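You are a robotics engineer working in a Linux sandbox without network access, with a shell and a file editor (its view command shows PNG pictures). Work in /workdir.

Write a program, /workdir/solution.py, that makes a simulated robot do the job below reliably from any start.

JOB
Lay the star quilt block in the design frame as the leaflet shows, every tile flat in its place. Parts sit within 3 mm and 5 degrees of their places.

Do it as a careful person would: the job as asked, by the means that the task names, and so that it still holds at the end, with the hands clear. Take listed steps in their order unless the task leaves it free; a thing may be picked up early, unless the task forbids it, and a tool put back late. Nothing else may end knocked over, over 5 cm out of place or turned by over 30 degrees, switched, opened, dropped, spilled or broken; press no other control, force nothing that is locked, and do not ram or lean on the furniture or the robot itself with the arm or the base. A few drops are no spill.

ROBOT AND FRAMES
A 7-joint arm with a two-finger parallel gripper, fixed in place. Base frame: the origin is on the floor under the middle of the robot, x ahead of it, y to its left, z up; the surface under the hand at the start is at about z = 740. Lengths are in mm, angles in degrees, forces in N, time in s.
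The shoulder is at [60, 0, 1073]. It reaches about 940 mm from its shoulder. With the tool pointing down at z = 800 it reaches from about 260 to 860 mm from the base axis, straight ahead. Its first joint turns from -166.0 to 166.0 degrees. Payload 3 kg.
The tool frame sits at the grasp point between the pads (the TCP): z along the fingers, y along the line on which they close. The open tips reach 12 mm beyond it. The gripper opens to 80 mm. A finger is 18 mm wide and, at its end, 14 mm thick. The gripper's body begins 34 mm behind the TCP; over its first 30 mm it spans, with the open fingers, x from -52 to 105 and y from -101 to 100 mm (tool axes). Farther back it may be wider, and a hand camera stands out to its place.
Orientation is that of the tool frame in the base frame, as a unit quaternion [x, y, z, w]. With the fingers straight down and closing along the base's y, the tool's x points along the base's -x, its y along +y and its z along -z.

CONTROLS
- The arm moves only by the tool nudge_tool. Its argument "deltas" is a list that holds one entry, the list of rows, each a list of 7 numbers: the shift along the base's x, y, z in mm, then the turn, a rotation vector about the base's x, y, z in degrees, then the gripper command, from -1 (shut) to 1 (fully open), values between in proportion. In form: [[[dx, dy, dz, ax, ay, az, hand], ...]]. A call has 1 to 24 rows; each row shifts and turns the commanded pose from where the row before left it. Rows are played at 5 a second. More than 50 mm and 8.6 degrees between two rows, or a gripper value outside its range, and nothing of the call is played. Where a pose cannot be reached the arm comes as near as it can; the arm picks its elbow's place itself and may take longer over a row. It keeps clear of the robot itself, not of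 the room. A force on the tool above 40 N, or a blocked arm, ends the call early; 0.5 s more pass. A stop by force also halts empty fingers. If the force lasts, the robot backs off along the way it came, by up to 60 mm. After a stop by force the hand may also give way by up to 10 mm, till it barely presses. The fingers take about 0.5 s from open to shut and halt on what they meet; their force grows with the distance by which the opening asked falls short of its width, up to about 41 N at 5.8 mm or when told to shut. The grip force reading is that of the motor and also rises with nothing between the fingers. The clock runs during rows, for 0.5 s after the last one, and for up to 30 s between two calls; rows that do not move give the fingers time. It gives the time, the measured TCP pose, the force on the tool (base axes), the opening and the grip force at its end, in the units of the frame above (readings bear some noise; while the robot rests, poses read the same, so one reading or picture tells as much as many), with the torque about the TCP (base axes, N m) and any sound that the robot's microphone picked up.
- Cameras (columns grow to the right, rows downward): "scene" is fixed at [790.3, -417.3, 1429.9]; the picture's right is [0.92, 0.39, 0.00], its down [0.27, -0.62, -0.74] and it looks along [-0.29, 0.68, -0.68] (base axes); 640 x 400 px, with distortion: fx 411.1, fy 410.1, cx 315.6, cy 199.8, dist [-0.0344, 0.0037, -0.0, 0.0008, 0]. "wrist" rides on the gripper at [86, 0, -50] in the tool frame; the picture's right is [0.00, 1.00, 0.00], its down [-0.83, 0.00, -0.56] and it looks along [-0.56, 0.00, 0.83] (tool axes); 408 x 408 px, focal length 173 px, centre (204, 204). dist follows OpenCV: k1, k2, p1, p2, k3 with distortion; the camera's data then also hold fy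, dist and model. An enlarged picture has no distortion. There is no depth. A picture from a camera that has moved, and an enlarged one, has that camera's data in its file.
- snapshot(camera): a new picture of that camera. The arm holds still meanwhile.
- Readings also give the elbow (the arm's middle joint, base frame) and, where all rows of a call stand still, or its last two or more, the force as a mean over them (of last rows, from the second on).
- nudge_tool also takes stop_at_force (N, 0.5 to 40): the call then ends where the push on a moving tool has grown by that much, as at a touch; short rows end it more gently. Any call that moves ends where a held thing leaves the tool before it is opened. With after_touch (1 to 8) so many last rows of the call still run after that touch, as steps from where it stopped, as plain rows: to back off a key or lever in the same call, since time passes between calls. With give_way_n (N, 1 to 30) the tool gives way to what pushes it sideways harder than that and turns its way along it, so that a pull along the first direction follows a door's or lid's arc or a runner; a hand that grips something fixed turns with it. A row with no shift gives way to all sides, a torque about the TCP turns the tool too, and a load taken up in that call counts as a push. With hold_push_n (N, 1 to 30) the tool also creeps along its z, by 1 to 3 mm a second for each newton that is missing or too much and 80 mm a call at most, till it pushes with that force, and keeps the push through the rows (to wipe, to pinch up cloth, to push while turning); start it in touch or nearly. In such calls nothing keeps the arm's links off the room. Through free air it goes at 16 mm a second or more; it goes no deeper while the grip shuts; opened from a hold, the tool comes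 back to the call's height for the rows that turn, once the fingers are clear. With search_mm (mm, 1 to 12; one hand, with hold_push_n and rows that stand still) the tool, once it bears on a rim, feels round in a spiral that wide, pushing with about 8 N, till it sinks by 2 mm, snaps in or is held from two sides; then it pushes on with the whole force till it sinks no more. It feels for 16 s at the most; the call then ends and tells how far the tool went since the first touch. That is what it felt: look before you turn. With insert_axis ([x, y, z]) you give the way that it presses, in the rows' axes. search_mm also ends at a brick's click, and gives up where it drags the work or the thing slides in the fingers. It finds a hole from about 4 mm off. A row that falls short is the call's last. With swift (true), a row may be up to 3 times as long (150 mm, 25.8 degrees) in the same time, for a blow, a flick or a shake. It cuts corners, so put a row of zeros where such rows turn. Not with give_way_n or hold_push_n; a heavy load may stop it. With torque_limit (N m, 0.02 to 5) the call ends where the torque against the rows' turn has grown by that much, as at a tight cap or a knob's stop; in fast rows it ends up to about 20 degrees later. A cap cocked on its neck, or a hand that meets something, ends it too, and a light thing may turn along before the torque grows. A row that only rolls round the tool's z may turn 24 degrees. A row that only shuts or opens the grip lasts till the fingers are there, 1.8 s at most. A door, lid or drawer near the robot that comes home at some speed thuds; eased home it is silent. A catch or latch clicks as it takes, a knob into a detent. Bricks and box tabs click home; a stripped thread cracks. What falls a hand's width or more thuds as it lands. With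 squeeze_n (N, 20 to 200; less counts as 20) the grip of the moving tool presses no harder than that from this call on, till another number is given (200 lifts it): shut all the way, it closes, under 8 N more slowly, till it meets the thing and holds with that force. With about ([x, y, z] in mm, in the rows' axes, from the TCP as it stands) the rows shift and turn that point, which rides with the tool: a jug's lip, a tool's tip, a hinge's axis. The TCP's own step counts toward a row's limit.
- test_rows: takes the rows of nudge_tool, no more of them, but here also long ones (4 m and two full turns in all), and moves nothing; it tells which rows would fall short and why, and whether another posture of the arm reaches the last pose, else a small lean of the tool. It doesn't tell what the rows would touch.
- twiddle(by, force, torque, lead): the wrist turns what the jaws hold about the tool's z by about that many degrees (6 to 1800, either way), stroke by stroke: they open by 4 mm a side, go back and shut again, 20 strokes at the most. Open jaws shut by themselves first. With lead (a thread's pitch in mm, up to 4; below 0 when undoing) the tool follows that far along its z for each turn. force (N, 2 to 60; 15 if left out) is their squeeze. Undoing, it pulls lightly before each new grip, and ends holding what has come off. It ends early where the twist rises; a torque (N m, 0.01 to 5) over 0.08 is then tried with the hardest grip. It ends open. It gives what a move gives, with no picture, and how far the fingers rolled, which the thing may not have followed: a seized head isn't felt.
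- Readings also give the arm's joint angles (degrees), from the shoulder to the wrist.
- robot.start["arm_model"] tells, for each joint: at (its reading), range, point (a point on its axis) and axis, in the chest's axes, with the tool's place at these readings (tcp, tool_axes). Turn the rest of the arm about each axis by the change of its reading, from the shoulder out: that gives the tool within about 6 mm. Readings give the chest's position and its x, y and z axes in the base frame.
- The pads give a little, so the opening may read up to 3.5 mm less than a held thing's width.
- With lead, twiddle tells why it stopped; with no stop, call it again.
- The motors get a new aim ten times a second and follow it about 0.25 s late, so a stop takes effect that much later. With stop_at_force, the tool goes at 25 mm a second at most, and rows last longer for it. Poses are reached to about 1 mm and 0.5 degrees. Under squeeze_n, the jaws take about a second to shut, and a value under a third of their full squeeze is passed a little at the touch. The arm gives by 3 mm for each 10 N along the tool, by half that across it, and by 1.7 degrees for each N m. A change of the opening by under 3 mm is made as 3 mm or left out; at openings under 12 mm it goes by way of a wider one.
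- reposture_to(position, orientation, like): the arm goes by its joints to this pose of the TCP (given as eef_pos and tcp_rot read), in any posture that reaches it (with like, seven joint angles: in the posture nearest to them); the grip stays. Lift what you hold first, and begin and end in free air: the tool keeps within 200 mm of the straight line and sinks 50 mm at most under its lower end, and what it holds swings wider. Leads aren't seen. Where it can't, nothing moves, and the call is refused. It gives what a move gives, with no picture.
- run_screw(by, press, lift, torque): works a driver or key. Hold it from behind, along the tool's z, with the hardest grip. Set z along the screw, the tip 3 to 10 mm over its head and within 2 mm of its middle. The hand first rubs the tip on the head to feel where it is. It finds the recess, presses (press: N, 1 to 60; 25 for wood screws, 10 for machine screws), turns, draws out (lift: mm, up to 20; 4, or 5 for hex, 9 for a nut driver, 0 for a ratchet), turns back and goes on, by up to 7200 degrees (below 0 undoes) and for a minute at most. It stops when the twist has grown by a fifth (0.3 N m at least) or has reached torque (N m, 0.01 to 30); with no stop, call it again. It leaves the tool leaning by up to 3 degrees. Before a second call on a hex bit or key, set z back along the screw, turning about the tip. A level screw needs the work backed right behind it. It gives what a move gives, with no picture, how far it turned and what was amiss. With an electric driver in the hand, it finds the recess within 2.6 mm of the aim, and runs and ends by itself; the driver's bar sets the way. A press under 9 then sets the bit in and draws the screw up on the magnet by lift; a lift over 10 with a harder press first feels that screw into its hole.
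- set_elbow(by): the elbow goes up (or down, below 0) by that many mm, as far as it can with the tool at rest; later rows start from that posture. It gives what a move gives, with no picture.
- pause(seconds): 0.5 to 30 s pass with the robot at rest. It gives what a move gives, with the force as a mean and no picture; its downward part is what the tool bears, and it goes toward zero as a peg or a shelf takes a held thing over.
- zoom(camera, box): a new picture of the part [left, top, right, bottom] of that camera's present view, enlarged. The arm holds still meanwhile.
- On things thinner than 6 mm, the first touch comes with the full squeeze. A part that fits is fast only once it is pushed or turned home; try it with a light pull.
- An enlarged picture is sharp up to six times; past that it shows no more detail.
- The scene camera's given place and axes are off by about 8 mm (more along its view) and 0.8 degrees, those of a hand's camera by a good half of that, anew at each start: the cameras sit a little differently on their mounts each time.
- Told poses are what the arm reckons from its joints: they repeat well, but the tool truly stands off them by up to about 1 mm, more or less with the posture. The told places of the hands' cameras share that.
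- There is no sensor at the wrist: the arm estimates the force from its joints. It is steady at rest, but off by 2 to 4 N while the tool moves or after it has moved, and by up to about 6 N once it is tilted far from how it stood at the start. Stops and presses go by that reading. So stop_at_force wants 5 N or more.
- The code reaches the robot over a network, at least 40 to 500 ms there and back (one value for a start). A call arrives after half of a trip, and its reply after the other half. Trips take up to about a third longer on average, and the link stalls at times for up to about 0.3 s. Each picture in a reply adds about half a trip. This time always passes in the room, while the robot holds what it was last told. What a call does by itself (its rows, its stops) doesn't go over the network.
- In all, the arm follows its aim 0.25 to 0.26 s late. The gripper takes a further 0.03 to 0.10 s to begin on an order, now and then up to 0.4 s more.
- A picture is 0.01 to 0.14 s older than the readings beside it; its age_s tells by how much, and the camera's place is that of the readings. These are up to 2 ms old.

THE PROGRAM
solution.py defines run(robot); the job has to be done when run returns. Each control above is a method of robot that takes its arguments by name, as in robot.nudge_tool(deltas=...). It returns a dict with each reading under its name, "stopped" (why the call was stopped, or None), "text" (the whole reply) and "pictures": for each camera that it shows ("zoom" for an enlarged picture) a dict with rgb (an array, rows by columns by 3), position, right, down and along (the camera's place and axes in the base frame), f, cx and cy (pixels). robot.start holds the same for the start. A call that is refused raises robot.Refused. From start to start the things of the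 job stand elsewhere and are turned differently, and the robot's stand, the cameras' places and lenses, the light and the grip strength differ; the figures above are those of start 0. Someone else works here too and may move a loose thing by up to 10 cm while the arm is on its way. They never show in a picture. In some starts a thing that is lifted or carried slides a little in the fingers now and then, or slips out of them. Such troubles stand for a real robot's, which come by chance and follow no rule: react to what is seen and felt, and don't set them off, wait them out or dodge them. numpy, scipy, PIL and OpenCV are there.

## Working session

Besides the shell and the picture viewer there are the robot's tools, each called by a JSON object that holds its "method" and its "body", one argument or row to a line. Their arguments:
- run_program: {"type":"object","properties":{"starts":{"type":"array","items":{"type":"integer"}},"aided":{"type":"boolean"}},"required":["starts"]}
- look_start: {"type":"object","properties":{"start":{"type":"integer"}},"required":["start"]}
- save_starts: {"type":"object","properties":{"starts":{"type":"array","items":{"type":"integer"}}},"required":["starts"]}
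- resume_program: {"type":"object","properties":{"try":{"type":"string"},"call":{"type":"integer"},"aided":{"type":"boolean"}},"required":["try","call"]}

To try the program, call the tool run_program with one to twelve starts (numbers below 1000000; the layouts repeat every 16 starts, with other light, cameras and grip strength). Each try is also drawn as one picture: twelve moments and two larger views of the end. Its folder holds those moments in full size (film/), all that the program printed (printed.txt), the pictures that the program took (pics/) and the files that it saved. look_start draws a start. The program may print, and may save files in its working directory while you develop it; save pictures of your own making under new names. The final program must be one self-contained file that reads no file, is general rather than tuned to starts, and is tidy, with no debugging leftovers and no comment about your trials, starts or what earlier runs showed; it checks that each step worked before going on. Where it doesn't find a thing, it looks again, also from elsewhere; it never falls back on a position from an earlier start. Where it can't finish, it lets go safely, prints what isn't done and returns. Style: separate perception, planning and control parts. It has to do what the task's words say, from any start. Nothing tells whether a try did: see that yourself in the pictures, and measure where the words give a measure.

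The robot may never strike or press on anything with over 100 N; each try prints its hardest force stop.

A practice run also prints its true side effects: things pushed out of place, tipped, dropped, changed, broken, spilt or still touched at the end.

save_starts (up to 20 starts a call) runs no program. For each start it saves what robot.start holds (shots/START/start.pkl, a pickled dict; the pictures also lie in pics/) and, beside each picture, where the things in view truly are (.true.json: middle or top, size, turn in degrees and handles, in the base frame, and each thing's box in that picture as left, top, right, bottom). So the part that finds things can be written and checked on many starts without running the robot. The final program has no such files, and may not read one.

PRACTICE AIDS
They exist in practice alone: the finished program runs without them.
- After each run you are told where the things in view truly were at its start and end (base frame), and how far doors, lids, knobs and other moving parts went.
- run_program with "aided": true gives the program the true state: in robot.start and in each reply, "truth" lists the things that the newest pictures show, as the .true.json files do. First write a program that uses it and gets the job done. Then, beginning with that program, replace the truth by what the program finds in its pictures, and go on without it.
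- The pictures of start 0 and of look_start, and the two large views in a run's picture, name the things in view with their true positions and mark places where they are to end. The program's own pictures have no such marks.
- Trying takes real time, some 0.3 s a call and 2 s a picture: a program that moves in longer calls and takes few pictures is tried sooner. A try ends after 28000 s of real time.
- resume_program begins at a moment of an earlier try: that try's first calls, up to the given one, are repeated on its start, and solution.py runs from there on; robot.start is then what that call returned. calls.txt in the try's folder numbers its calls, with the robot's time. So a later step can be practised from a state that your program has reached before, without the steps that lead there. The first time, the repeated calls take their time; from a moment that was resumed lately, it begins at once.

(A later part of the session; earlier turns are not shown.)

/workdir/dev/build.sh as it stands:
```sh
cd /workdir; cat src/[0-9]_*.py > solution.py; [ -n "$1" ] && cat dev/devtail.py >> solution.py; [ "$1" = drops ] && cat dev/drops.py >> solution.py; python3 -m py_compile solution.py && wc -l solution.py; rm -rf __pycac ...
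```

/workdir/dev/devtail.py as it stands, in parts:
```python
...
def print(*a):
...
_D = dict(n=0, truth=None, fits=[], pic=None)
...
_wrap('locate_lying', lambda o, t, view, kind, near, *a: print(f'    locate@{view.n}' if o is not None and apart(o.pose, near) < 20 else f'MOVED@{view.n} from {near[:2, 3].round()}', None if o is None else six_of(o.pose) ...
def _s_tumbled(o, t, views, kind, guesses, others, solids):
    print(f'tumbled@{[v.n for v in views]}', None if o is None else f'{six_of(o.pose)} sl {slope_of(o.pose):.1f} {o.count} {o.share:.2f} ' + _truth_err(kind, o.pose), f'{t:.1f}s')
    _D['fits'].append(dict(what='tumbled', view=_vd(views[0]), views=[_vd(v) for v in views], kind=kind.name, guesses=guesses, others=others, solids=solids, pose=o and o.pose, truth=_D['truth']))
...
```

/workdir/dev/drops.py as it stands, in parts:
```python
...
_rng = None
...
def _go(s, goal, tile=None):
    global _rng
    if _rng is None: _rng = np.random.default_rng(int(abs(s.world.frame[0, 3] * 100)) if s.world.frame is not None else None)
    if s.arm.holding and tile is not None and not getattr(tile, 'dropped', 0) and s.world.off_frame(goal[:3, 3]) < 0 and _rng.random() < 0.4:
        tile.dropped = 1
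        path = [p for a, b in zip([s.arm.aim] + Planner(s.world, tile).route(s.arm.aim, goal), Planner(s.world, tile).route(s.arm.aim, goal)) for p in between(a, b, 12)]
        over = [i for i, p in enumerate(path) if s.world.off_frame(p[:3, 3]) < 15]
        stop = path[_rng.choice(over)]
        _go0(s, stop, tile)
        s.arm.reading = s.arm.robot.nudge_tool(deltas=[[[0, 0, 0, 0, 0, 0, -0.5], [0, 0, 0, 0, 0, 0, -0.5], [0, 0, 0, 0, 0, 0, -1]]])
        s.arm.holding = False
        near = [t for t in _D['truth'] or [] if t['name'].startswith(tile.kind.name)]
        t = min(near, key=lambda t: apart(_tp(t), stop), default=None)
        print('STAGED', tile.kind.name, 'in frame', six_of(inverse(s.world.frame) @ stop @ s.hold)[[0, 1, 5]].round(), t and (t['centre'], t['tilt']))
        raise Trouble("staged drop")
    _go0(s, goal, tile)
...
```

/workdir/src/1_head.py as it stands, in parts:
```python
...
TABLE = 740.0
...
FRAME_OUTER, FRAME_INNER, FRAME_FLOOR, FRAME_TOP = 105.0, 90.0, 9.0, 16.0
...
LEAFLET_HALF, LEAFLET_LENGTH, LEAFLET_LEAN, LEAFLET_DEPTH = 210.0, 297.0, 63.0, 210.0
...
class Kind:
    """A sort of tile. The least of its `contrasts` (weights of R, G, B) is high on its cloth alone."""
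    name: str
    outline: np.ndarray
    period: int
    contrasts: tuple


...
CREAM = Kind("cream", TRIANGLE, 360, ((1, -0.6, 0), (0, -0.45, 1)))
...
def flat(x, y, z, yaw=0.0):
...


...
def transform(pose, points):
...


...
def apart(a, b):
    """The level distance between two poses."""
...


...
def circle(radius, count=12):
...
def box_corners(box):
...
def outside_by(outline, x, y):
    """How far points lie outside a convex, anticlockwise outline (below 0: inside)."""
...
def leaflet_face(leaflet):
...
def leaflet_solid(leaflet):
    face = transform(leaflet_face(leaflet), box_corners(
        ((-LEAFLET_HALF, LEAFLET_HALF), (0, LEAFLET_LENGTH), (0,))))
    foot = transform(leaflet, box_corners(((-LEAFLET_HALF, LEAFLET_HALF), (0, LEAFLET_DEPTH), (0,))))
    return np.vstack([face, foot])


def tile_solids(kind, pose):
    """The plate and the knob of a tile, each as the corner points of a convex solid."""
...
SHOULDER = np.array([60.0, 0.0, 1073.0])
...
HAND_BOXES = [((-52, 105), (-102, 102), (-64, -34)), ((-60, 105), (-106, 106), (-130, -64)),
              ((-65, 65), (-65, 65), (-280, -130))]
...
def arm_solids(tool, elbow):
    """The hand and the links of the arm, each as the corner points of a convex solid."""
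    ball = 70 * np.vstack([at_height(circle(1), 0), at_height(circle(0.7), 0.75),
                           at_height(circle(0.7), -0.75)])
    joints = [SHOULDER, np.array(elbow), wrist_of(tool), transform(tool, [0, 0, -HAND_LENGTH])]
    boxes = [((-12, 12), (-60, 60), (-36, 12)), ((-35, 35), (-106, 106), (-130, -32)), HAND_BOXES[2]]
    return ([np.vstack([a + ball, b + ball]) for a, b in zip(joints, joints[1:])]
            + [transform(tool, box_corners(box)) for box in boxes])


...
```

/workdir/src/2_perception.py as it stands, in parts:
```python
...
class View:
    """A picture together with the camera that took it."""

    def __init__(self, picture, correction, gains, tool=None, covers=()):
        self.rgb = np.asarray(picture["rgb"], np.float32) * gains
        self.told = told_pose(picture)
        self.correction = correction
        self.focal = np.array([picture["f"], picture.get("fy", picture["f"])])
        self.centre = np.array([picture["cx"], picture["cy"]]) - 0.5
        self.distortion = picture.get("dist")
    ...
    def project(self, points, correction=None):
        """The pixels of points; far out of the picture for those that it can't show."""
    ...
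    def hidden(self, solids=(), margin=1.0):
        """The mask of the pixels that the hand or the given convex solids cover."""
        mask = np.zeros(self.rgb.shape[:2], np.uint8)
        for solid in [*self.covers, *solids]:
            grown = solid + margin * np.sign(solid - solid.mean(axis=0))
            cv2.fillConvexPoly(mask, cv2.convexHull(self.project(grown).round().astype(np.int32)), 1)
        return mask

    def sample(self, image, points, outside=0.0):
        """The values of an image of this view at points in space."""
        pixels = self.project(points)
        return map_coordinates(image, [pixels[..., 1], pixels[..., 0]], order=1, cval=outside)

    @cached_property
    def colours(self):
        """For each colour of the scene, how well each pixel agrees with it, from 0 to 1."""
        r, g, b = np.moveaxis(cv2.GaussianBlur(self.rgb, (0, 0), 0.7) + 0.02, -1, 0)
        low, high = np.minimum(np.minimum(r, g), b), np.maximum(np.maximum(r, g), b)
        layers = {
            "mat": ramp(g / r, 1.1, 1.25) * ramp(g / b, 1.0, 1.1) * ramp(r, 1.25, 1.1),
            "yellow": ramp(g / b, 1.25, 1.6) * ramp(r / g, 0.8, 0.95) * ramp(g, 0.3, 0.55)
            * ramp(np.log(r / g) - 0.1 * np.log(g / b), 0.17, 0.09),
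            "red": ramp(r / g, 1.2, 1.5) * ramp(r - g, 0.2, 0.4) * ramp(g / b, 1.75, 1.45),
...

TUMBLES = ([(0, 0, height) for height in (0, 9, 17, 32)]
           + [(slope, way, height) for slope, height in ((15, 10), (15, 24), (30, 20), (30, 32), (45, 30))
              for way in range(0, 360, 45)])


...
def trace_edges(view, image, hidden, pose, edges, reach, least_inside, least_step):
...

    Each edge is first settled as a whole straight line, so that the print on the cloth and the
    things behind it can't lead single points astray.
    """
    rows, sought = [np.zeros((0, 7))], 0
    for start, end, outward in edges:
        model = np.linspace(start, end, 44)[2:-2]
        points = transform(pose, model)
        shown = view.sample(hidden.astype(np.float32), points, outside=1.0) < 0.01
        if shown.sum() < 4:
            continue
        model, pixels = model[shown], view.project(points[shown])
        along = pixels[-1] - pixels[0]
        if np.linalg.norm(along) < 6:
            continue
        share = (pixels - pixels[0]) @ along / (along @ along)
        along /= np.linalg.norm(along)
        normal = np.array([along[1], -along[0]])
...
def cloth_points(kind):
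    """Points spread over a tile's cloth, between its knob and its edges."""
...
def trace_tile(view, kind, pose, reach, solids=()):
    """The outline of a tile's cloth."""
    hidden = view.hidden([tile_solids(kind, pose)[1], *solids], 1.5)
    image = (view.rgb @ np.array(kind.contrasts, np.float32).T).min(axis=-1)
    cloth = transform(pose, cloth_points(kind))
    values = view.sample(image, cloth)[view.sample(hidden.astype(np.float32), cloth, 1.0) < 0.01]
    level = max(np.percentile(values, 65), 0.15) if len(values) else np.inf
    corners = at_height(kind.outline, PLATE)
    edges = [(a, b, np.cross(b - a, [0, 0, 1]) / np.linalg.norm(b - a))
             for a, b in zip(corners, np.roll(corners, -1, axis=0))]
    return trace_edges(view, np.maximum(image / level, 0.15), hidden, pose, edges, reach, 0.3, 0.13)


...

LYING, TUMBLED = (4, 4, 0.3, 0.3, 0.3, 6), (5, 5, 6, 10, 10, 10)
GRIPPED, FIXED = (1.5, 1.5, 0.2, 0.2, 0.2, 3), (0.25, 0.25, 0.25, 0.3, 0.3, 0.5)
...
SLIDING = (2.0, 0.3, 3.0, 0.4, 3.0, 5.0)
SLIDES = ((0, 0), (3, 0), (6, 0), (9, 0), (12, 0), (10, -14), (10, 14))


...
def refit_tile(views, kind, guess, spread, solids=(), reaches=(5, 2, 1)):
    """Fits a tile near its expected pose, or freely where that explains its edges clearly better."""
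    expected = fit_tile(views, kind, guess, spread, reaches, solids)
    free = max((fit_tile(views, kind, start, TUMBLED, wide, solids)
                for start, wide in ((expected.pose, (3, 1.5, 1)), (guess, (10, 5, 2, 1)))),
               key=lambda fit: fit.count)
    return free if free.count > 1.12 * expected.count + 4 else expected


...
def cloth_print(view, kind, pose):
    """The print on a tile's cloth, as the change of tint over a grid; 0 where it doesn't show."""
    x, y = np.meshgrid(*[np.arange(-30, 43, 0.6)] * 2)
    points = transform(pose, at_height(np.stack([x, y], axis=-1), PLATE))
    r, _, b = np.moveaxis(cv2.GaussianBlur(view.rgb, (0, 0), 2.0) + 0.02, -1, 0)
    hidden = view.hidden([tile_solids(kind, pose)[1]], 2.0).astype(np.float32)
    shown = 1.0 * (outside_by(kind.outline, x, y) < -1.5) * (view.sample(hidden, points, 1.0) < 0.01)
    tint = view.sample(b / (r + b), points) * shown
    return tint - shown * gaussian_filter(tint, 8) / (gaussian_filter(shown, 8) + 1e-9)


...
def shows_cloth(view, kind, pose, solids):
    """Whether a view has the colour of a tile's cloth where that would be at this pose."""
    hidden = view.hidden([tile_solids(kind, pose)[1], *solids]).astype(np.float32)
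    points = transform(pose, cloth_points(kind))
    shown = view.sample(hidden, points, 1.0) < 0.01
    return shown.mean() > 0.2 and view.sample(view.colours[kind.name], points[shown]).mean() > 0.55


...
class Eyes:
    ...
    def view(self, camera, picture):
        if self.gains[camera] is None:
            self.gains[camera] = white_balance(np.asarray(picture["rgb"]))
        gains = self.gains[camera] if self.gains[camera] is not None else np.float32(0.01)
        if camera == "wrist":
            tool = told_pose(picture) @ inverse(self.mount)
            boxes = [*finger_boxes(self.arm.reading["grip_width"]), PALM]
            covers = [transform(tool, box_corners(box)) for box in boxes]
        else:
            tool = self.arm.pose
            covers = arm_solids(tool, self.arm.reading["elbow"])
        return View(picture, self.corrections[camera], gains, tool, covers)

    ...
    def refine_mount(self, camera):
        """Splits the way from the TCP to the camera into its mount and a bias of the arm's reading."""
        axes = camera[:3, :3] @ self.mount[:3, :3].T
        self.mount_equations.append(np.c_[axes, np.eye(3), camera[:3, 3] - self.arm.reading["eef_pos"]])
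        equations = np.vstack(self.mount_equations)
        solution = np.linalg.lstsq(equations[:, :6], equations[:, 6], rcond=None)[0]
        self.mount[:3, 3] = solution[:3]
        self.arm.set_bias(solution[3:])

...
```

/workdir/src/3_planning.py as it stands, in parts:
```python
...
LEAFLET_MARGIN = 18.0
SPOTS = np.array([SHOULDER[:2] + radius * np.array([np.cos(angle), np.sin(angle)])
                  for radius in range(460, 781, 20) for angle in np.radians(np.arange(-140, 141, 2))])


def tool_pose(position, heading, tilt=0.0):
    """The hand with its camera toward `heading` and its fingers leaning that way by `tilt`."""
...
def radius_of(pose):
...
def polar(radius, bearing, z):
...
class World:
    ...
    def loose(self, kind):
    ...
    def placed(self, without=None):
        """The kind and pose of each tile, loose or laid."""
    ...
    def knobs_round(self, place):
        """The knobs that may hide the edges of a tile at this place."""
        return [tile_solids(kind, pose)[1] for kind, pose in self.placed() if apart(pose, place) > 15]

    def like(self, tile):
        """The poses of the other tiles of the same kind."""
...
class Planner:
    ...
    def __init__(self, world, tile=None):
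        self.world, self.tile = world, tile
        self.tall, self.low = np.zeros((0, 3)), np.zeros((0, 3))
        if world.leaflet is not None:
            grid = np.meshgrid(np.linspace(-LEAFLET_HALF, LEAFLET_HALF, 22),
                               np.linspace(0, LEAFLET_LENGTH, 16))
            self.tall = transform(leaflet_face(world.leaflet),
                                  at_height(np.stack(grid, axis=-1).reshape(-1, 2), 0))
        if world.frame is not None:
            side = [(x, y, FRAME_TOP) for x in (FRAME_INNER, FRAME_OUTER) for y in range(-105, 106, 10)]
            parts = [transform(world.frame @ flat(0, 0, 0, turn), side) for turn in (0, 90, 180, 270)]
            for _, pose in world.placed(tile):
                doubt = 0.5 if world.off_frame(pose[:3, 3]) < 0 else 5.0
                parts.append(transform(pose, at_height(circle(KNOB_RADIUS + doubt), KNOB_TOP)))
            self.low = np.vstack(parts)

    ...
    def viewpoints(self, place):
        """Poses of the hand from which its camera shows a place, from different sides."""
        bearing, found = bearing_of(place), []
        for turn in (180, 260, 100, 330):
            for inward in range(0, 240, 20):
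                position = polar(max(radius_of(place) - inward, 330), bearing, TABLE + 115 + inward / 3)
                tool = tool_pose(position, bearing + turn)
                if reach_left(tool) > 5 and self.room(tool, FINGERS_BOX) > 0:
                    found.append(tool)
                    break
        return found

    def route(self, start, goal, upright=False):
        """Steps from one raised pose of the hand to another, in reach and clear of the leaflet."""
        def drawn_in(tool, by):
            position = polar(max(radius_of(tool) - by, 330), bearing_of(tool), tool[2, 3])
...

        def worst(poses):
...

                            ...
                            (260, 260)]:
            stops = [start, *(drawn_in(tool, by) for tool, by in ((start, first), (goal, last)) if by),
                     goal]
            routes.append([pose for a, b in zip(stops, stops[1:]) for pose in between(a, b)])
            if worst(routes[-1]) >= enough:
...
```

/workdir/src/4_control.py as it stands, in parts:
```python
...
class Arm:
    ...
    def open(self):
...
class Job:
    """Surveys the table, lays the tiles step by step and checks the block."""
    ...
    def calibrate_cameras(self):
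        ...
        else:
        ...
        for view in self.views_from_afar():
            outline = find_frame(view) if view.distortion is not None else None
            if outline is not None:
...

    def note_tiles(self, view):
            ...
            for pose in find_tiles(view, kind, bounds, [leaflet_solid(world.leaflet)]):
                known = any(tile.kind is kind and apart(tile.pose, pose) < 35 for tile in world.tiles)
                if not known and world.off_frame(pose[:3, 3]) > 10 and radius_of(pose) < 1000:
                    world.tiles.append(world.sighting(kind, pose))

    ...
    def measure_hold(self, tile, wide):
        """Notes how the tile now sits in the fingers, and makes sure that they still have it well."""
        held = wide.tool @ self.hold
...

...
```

```bash
cd /workdir; python3 - <<'EOF'
def edit(p, pairs):
    s=open(p).read()
    for a,b in pairs:
        assert s.count(a)==1,(p,a,s.count(a))
        s=s.replace(a,b)
    open(p,'w').write(s)
edit('src/1_head.py',[
('"""A sort of tile. The least of its `contrasts` (weights of R, G, B) is high on its cloth alone."""',
 '"""A sort of tile. The least of its `contrasts` (weights of R, G, B) marks its cloth."""'),
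('''    face = transform(leaflet_face(leaflet), box_corners(
        ((-LEAFLET_HALF, LEAFLET_HALF), (0, LEAFLET_LENGTH), (0,))))
    foot = transform(leaflet, box_corners(((-LEAFLET_HALF, LEAFLET_HALF), (0, LEAFLET_DEPTH), (0,))))
''','''    across = -LEAFLET_HALF, LEAFLET_HALF
    face = transform(leaflet_face(leaflet), box_corners((across, (0, LEAFLET_LENGTH), (0,))))
    foot = transform(leaflet, box_corners((across, (0, LEAFLET_DEPTH), (0,))))
'''),
('''    boxes = [((-12, 12), (-60, 60), (-36, 12)), ((-35, 35), (-106, 106), (-130, -32)), HAND_BOXES[2]]
''','''    boxes = [((-12, 12), (-60, 60), (-36, 12)), ((-35, 35), (-106, 106), (-130, -32)),
             HAND_BOXES[2]]
'''),
])
edit('src/2_perception.py',[
('''            cv2.fillConvexPoly(mask, cv2.convexHull(self.project(grown).round().astype(np.int32)), 1)
''','''            pixels = self.project(grown).round().astype(np.int32)
            cv2.fillConvexPoly(mask, cv2.convexHull(pixels), 1)
'''),
('''TUMBLES = ([(0, 0, height) for height in (0, 9, 17, 32)]
           + [(slope, way, height) for slope, height in ((15, 10), (15, 24), (30, 20), (30, 32), (45, 30))
              for way in range(0, 360, 45)])
''','''TUMBLES = ([(0, 0, height) for height in (0, 9, 17, 32)]
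           + [(slope, way, height) for way in range(0, 360, 45)
              for slope, height in ((15, 10), (15, 24), (30, 20), (30, 32), (45, 30))])
'''),
('"""Fits a tile near its expected pose, or freely where that explains its edges clearly better."""',
 '"""Fits a tile near its expected pose, or freely where that is clearly the better fit."""'),
('''    hidden = view.hidden([tile_solids(kind, pose)[1]], 2.0).astype(np.float32)
    shown = 1.0 * (outside_by(kind.outline, x, y) < -1.5) * (view.sample(hidden, points, 1.0) < 0.01)
''','''    shown = view.shows(points, view.hidden([tile_solids(kind, pose)[1]], 2.0))
    shown = (shown & (outside_by(kind.outline, x, y) < -1.5)).astype(float)
'''),
('''    @cached_property
    def colours(self):''','''    def shows(self, points, hidden):
        """Which of the points lie in the picture and outside a mask."""
        return self.sample(hidden.astype(np.float32), points, outside=1.0) < 0.01

    @cached_property
    def colours(self):'''),
('''        shown = view.sample(hidden.astype(np.float32), points, outside=1.0) < 0.01
        if shown.sum()''','''        shown = view.shows(points, hidden)
        if shown.sum()'''),
('''view.sample(image, cloth)[view.sample(hidden.astype(np.float32), cloth, 1.0) < 0.01]''','''view.sample(image, cloth[view.shows(cloth, hidden)])'''),
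('''    hidden = view.hidden([tile_solids(kind, pose)[1], *solids]).astype(np.float32)
    points = transform(pose, cloth_points(kind))
    shown = view.sample(hidden, points, 1.0) < 0.01
''','''    points = transform(pose, cloth_points(kind))
    shown = view.shows(points, view.hidden([tile_solids(kind, pose)[1], *solids]))
'''),
('"""Splits the way from the TCP to the camera into its mount and a bias of the arm\'s reading."""',
 '"""Splits the way from the TCP to the camera into its mount and a bias of the reading."""'),
('''        self.mount_equations.append(np.c_[axes, np.eye(3), camera[:3, 3] - self.arm.reading["eef_pos"]])
''','''        way = camera[:3, 3] - self.arm.reading["eef_pos"]
        self.mount_equations.append(np.c_[axes, np.eye(3), way])
'''),
('''    """A picture together with the camera that took it."""''','''    """A picture with the camera that took it; `tool` is the hand's pose if it rides on that."""'''),
('''            tool = self.arm.pose
            covers = arm_solids(tool, self.arm.reading["elbow"])
''','''            tool, covers = None, arm_solids(self.arm.pose, self.arm.reading["elbow"])
'''),
('''LYING, TUMBLED = (4, 4''','''# How far a tile may be off its expected pose, along and about its axes
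LYING, TUMBLED = (4, 4'''),
('''SLIDES = ((0, 0)''','''
SLIDES = ((0, 0)'''),
])
edit('src/3_planning.py',[
('''SPOTS = np.array([SHOULDER[:2] + radius * np.array([np.cos(angle), np.sin(angle)])
                  for radius in range(460, 781, 20) for angle in np.radians(np.arange(-140, 141, 2))])
''','''SPOTS = SHOULDER[:2] + np.vstack([circle(radius, 180) for radius in range(460, 781, 20)])
'''),
('''        return [tile_solids(kind, pose)[1] for kind, pose in self.placed() if apart(pose, place) > 15]
''','''        return [tile_solids(kind, pose)[1] for kind, pose in self.placed()
                if apart(pose, place) > 15]
'''),
('''            side = [(x, y, FRAME_TOP) for x in (FRAME_INNER, FRAME_OUTER) for y in range(-105, 106, 10)]
            parts = [transform(world.frame @ flat(0, 0, 0, turn), side) for turn in (0, 90, 180, 270)]
''','''            side = box_corners(((FRAME_INNER, FRAME_OUTER), range(-105, 106, 10), (FRAME_TOP,)))
            parts = [transform(world.frame @ flat(0, 0, 0, 90 * k), side) for k in range(4)]
'''),
('''                position = polar(max(radius_of(place) - inward, 330), bearing, TABLE + 115 + inward / 3)
                tool = tool_pose(position, bearing + turn)
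''','''                radius, z = max(radius_of(place) - inward, 330), TABLE + 115 + inward / 3
                tool = tool_pose(polar(radius, bearing, z), bearing + turn)
'''),
('''            stops = [start, *(drawn_in(tool, by) for tool, by in ((start, first), (goal, last)) if by),
                     goal]
''','''            detour = [drawn_in(tool, by) for tool, by in ((start, first), (goal, last)) if by]
            stops = [start, *detour, goal]
'''),
])
edit('src/4_control.py',[
('''                known = any(tile.kind is kind and apart(tile.pose, pose) < 35 for tile in world.tiles)
''','''                known = any(apart(tile.pose, pose) < 35 for tile in world.loose(kind))
'''),
('"""Notes how the tile now sits in the fingers, and makes sure that they still have it well."""',
 '"""Notes how the tile now sits in the fingers, and makes sure that they still hold it."""'),
('if view.distortion is not None else None','if view.tool is None else None'),
])
EOF
sh dev/build.sh; awk 'length>100{print FILENAME": "FNR": "length}' src/*.py
cat >> dev/drops.py <<'EOF'
_choose0 = Job.choose
def _choose(s, kind):
    if kind is CREAM and not _D.get('shifted'):
        _D['shifted'] = 1; d = _rng.uniform(-1, 1, 3) * [60, 60, 20]
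        s.world.frame = s.world.frame @ flat(d[0], d[1], 0, d[2]); print('STAGED frame belief off by', d)
    return _choose0(s, kind)
Job.choose = _choose
EOF
sed -i 's/_rng.random() < 0.4/_rng.random() < 0.25/' dev/drops.py; sed -i "s/def _s_tumbled(o, t, views, kind, guesses, others, solids):/def _s_tumbled(o, t, views, kind, guesses, others, solids):/" dev/devtail.py; sh dev/build.sh drops; cd dev; python3 t_plan.py 2>&1 | cut -c1-200
```

```text
1606 solution.py
1733 solution.py
0 False 13 [] 247 y0/0/12 r0/0/21 r0/0/17 r0/0/20 r0/0/21 c0/0/17 c0/0/15 c0/0/15 c0/0/28 b0/0/15 b0/0/21 b0/0/9 b0/0/11 1s
1 False 8 [] 69 y0/0/11 r12/2/35 r0/0/20 r0/0/15 r0/0/28 c0/0/13 c0/0/26 c0/0/14 b24/5/26 b4/1/18 b0/0/29 b0/0/15 1s
2 False 13 [] 171 y0/0/10 r0/0/19 r0/0/20 r0/0/18 r0/0/26 c8/1/18 c0/0/23 c0/0/21 c0/0/14 b0/0/12 b0/0/19 b0/0/13 b0/0/9 1s
3 False 12 [] 166 y0/0/8 r0/0/25 r0/0/11 r0/1/25 r0/0/34 c0/1/17 c0/0/16 c0/0/20 c0/0/30 b0/0/18 b0/0/18 b0/0/11 b0/0/13 1s
4 False 13 [] 75 y8/2/24 r12/2/24 r0/0/22 r0/1/10 r0/0/17 c0/0/25 c0/0/27 c0/0/18 c12/3/29 b28/6/13 b12/3/17 b0/0/24 b0/0/14 1s
5 False 13 [] 76 y4/1/28 r28/5/27 r0/0/22 r0/0/20 r0/1/35 c0/0/22 c0/0/19 c0/0/24 c16/4/29 b16/3/11 b0/0/16 b0/0/21 b12/3/25 1s
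6 False 12 [] 73 y24/5/31 r0/0/22 r0/0/23 r0/0/16 r0/0/44 c0/0/18 c0/0/15 c0/0/13 c12/3/24 b41/8/18 b38/7/23 b0/0/27 b0/0/14 1s
7 False 12 [] 95 y0/0/10 r4/1/32 r0/0/15 r0/0/24 r0/0/14 c32/8/17 c16/3/10 c0/0/15 c0/0/32 b0/0/15 b0/0/11 b0/0/10 b0/0/14 1s
8 False 13 [] 92 y0/0/10 r0/0/17 r0/0/10 r0/0/23 r0/0/16 c24/4/32 c8/2/12 c0/0/22 c0/0/31 b0/0/22 b0/0/10 b0/0/18 b0/0/17 1s
9 False 11 [] 49 y0/0/10 r0/0/15 r0/0/18 r0/0/19 r0/0/19 c0/0/16 c0/0/23 c0/0/16 c0/0/14 b0/0/16 b0/0/22 b0/0/13 b0/0/15 1s
10 False 13 [] 125 y32/5/31 r0/0/19 r0/0/10 r0/0/12 r0/1/30 c8/2/35 c0/0/22 c0/0/19 c0/0/17 b12/3/39 b0/0/16 b0/0/13 b0/0/13 1s
11 False 13 [] 175 y0/0/12 r0/0/13 r0/0/21 r0/0/25 r0/0/49 c0/0/24 c0/0/28 c0/0/13 c0/1/23 b0/0/17 b0/0/18 b0/0/16 b0/0/9 1s
12 False 13 [] 159 y0/0/8 r8/2/27 r0/0/16 r0/0/26 r0/0/21 c0/0/12 c0/0/18 c0/1/21 c0/0/34 b16/3/43 b0/0/15 b0/0/24 b0/0/18 1s
13 False 13 [] 195 y0/0/12 r0/0/15 r0/0/21 r0/1/19 r0/0/31 c0/0/23 c0/0/28 c0/0/17 c0/0/40 b0/0/14 b0/0/28 b0/0/10 b0/0/12 1s
14 False 13 [] 17 y0/0/10 r8/2/32 r0/0/25 r0/0/18 r0/0/12 c32/6/31 c4/1/21 c0/0/25 c12/2/20 b0/0/8 b0/0/9 b8/1/12 b8/1/18 1s
15 False 12 [] 56 y0/0/10 r12/2/47 r0/0/22 r0/0/10 r0/0/24 c8/4/37 c0/0/18 c0/0/15 c0/0/27 b20/4/44 b0/0/13 b0/0/22 b0/0/11 1s
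```

```bash
cd /workdir && ls && ls runs | tail -20 && cat dev/build.sh && cat dev/drops.py && wc -l src/*.py solution.py
```

```text
dev
pics
runs
shots
solution.py
src
start0
008_start14
009_start14
010_start17
010_start18
010_start19
010_start20
010_start21
010_start23
010_start24
010_start25
010_start26
010_start27
010_start29
010_start31
015_start17
015_start200
015_start201
015_start202
015_start203
015_start204
cd /workdir; cat src/[0-9]_*.py > solution.py; [ -n "$1" ] && cat dev/devtail.py >> solution.py; [ "$1" = drops ] && cat dev/drops.py >> solution.py; python3 -m py_compile solution.py && wc -l solution.py; rm -rf __pycache__


# ---- dev: staged drops over the frame, to practise the recovery ----
_rng = None
_go0 = Job.go
def _go(s, goal, tile=None):
    global _rng
    if _rng is None: _rng = np.random.default_rng(int(abs(s.world.frame[0, 3] * 100)) if s.world.frame is not None else None)
    if s.arm.holding and tile is not None and not getattr(tile, 'dropped', 0) and s.world.off_frame(goal[:3, 3]) < 0 and _rng.random() < 0.25:
        tile.dropped = 1
        path = [p for a, b in zip([s.arm.aim] + Planner(s.world, tile).route(s.arm.aim, goal), Planner(s.world, tile).route(s.arm.aim, goal)) for p in between(a, b, 12)]
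        over = [i for i, p in enumerate(path) if s.world.off_frame(p[:3, 3]) < 15]
        stop = path[_rng.choice(over)]
        _go0(s, stop, tile)
        s.arm.reading = s.arm.robot.nudge_tool(deltas=[[[0, 0, 0, 0, 0, 0, -0.5], [0, 0, 0, 0, 0, 0, -0.5], [0, 0, 0, 0, 0, 0, -1]]])
        s.arm.holding = False
        near = [t for t in _D['truth'] or [] if t['name'].startswith(tile.kind.name)]
        t = min(near, key=lambda t: apart(_tp(t), stop), default=None)
        print('STAGED', tile.kind.name, 'in frame', six_of(inverse(s.world.frame) @ stop @ s.hold)[[0, 1, 5]].round(), t and (t['centre'], t['tilt']))
        raise Trouble("staged drop")
    _go0(s, goal, tile)
Job.go = _go
_choose0 = Job.choose
def _choose(s, kind):
    if kind is CREAM and not _D.get('shifted'):
        _D['shifted'] = 1; d = _rng.uniform(-1, 1, 3) * [60, 60, 20]
        s.world.frame = s.world.frame @ flat(d[0], d[1], 0, d[2]); print('STAGED frame belief off by', d)
    return _choose0(s, kind)
Job.choose = _choose
   215 src/1_head.py
   594 src/2_perception.py
   285 src/3_planning.py
   512 src/4_control.py
  1733 solution.py
  3339 total
```

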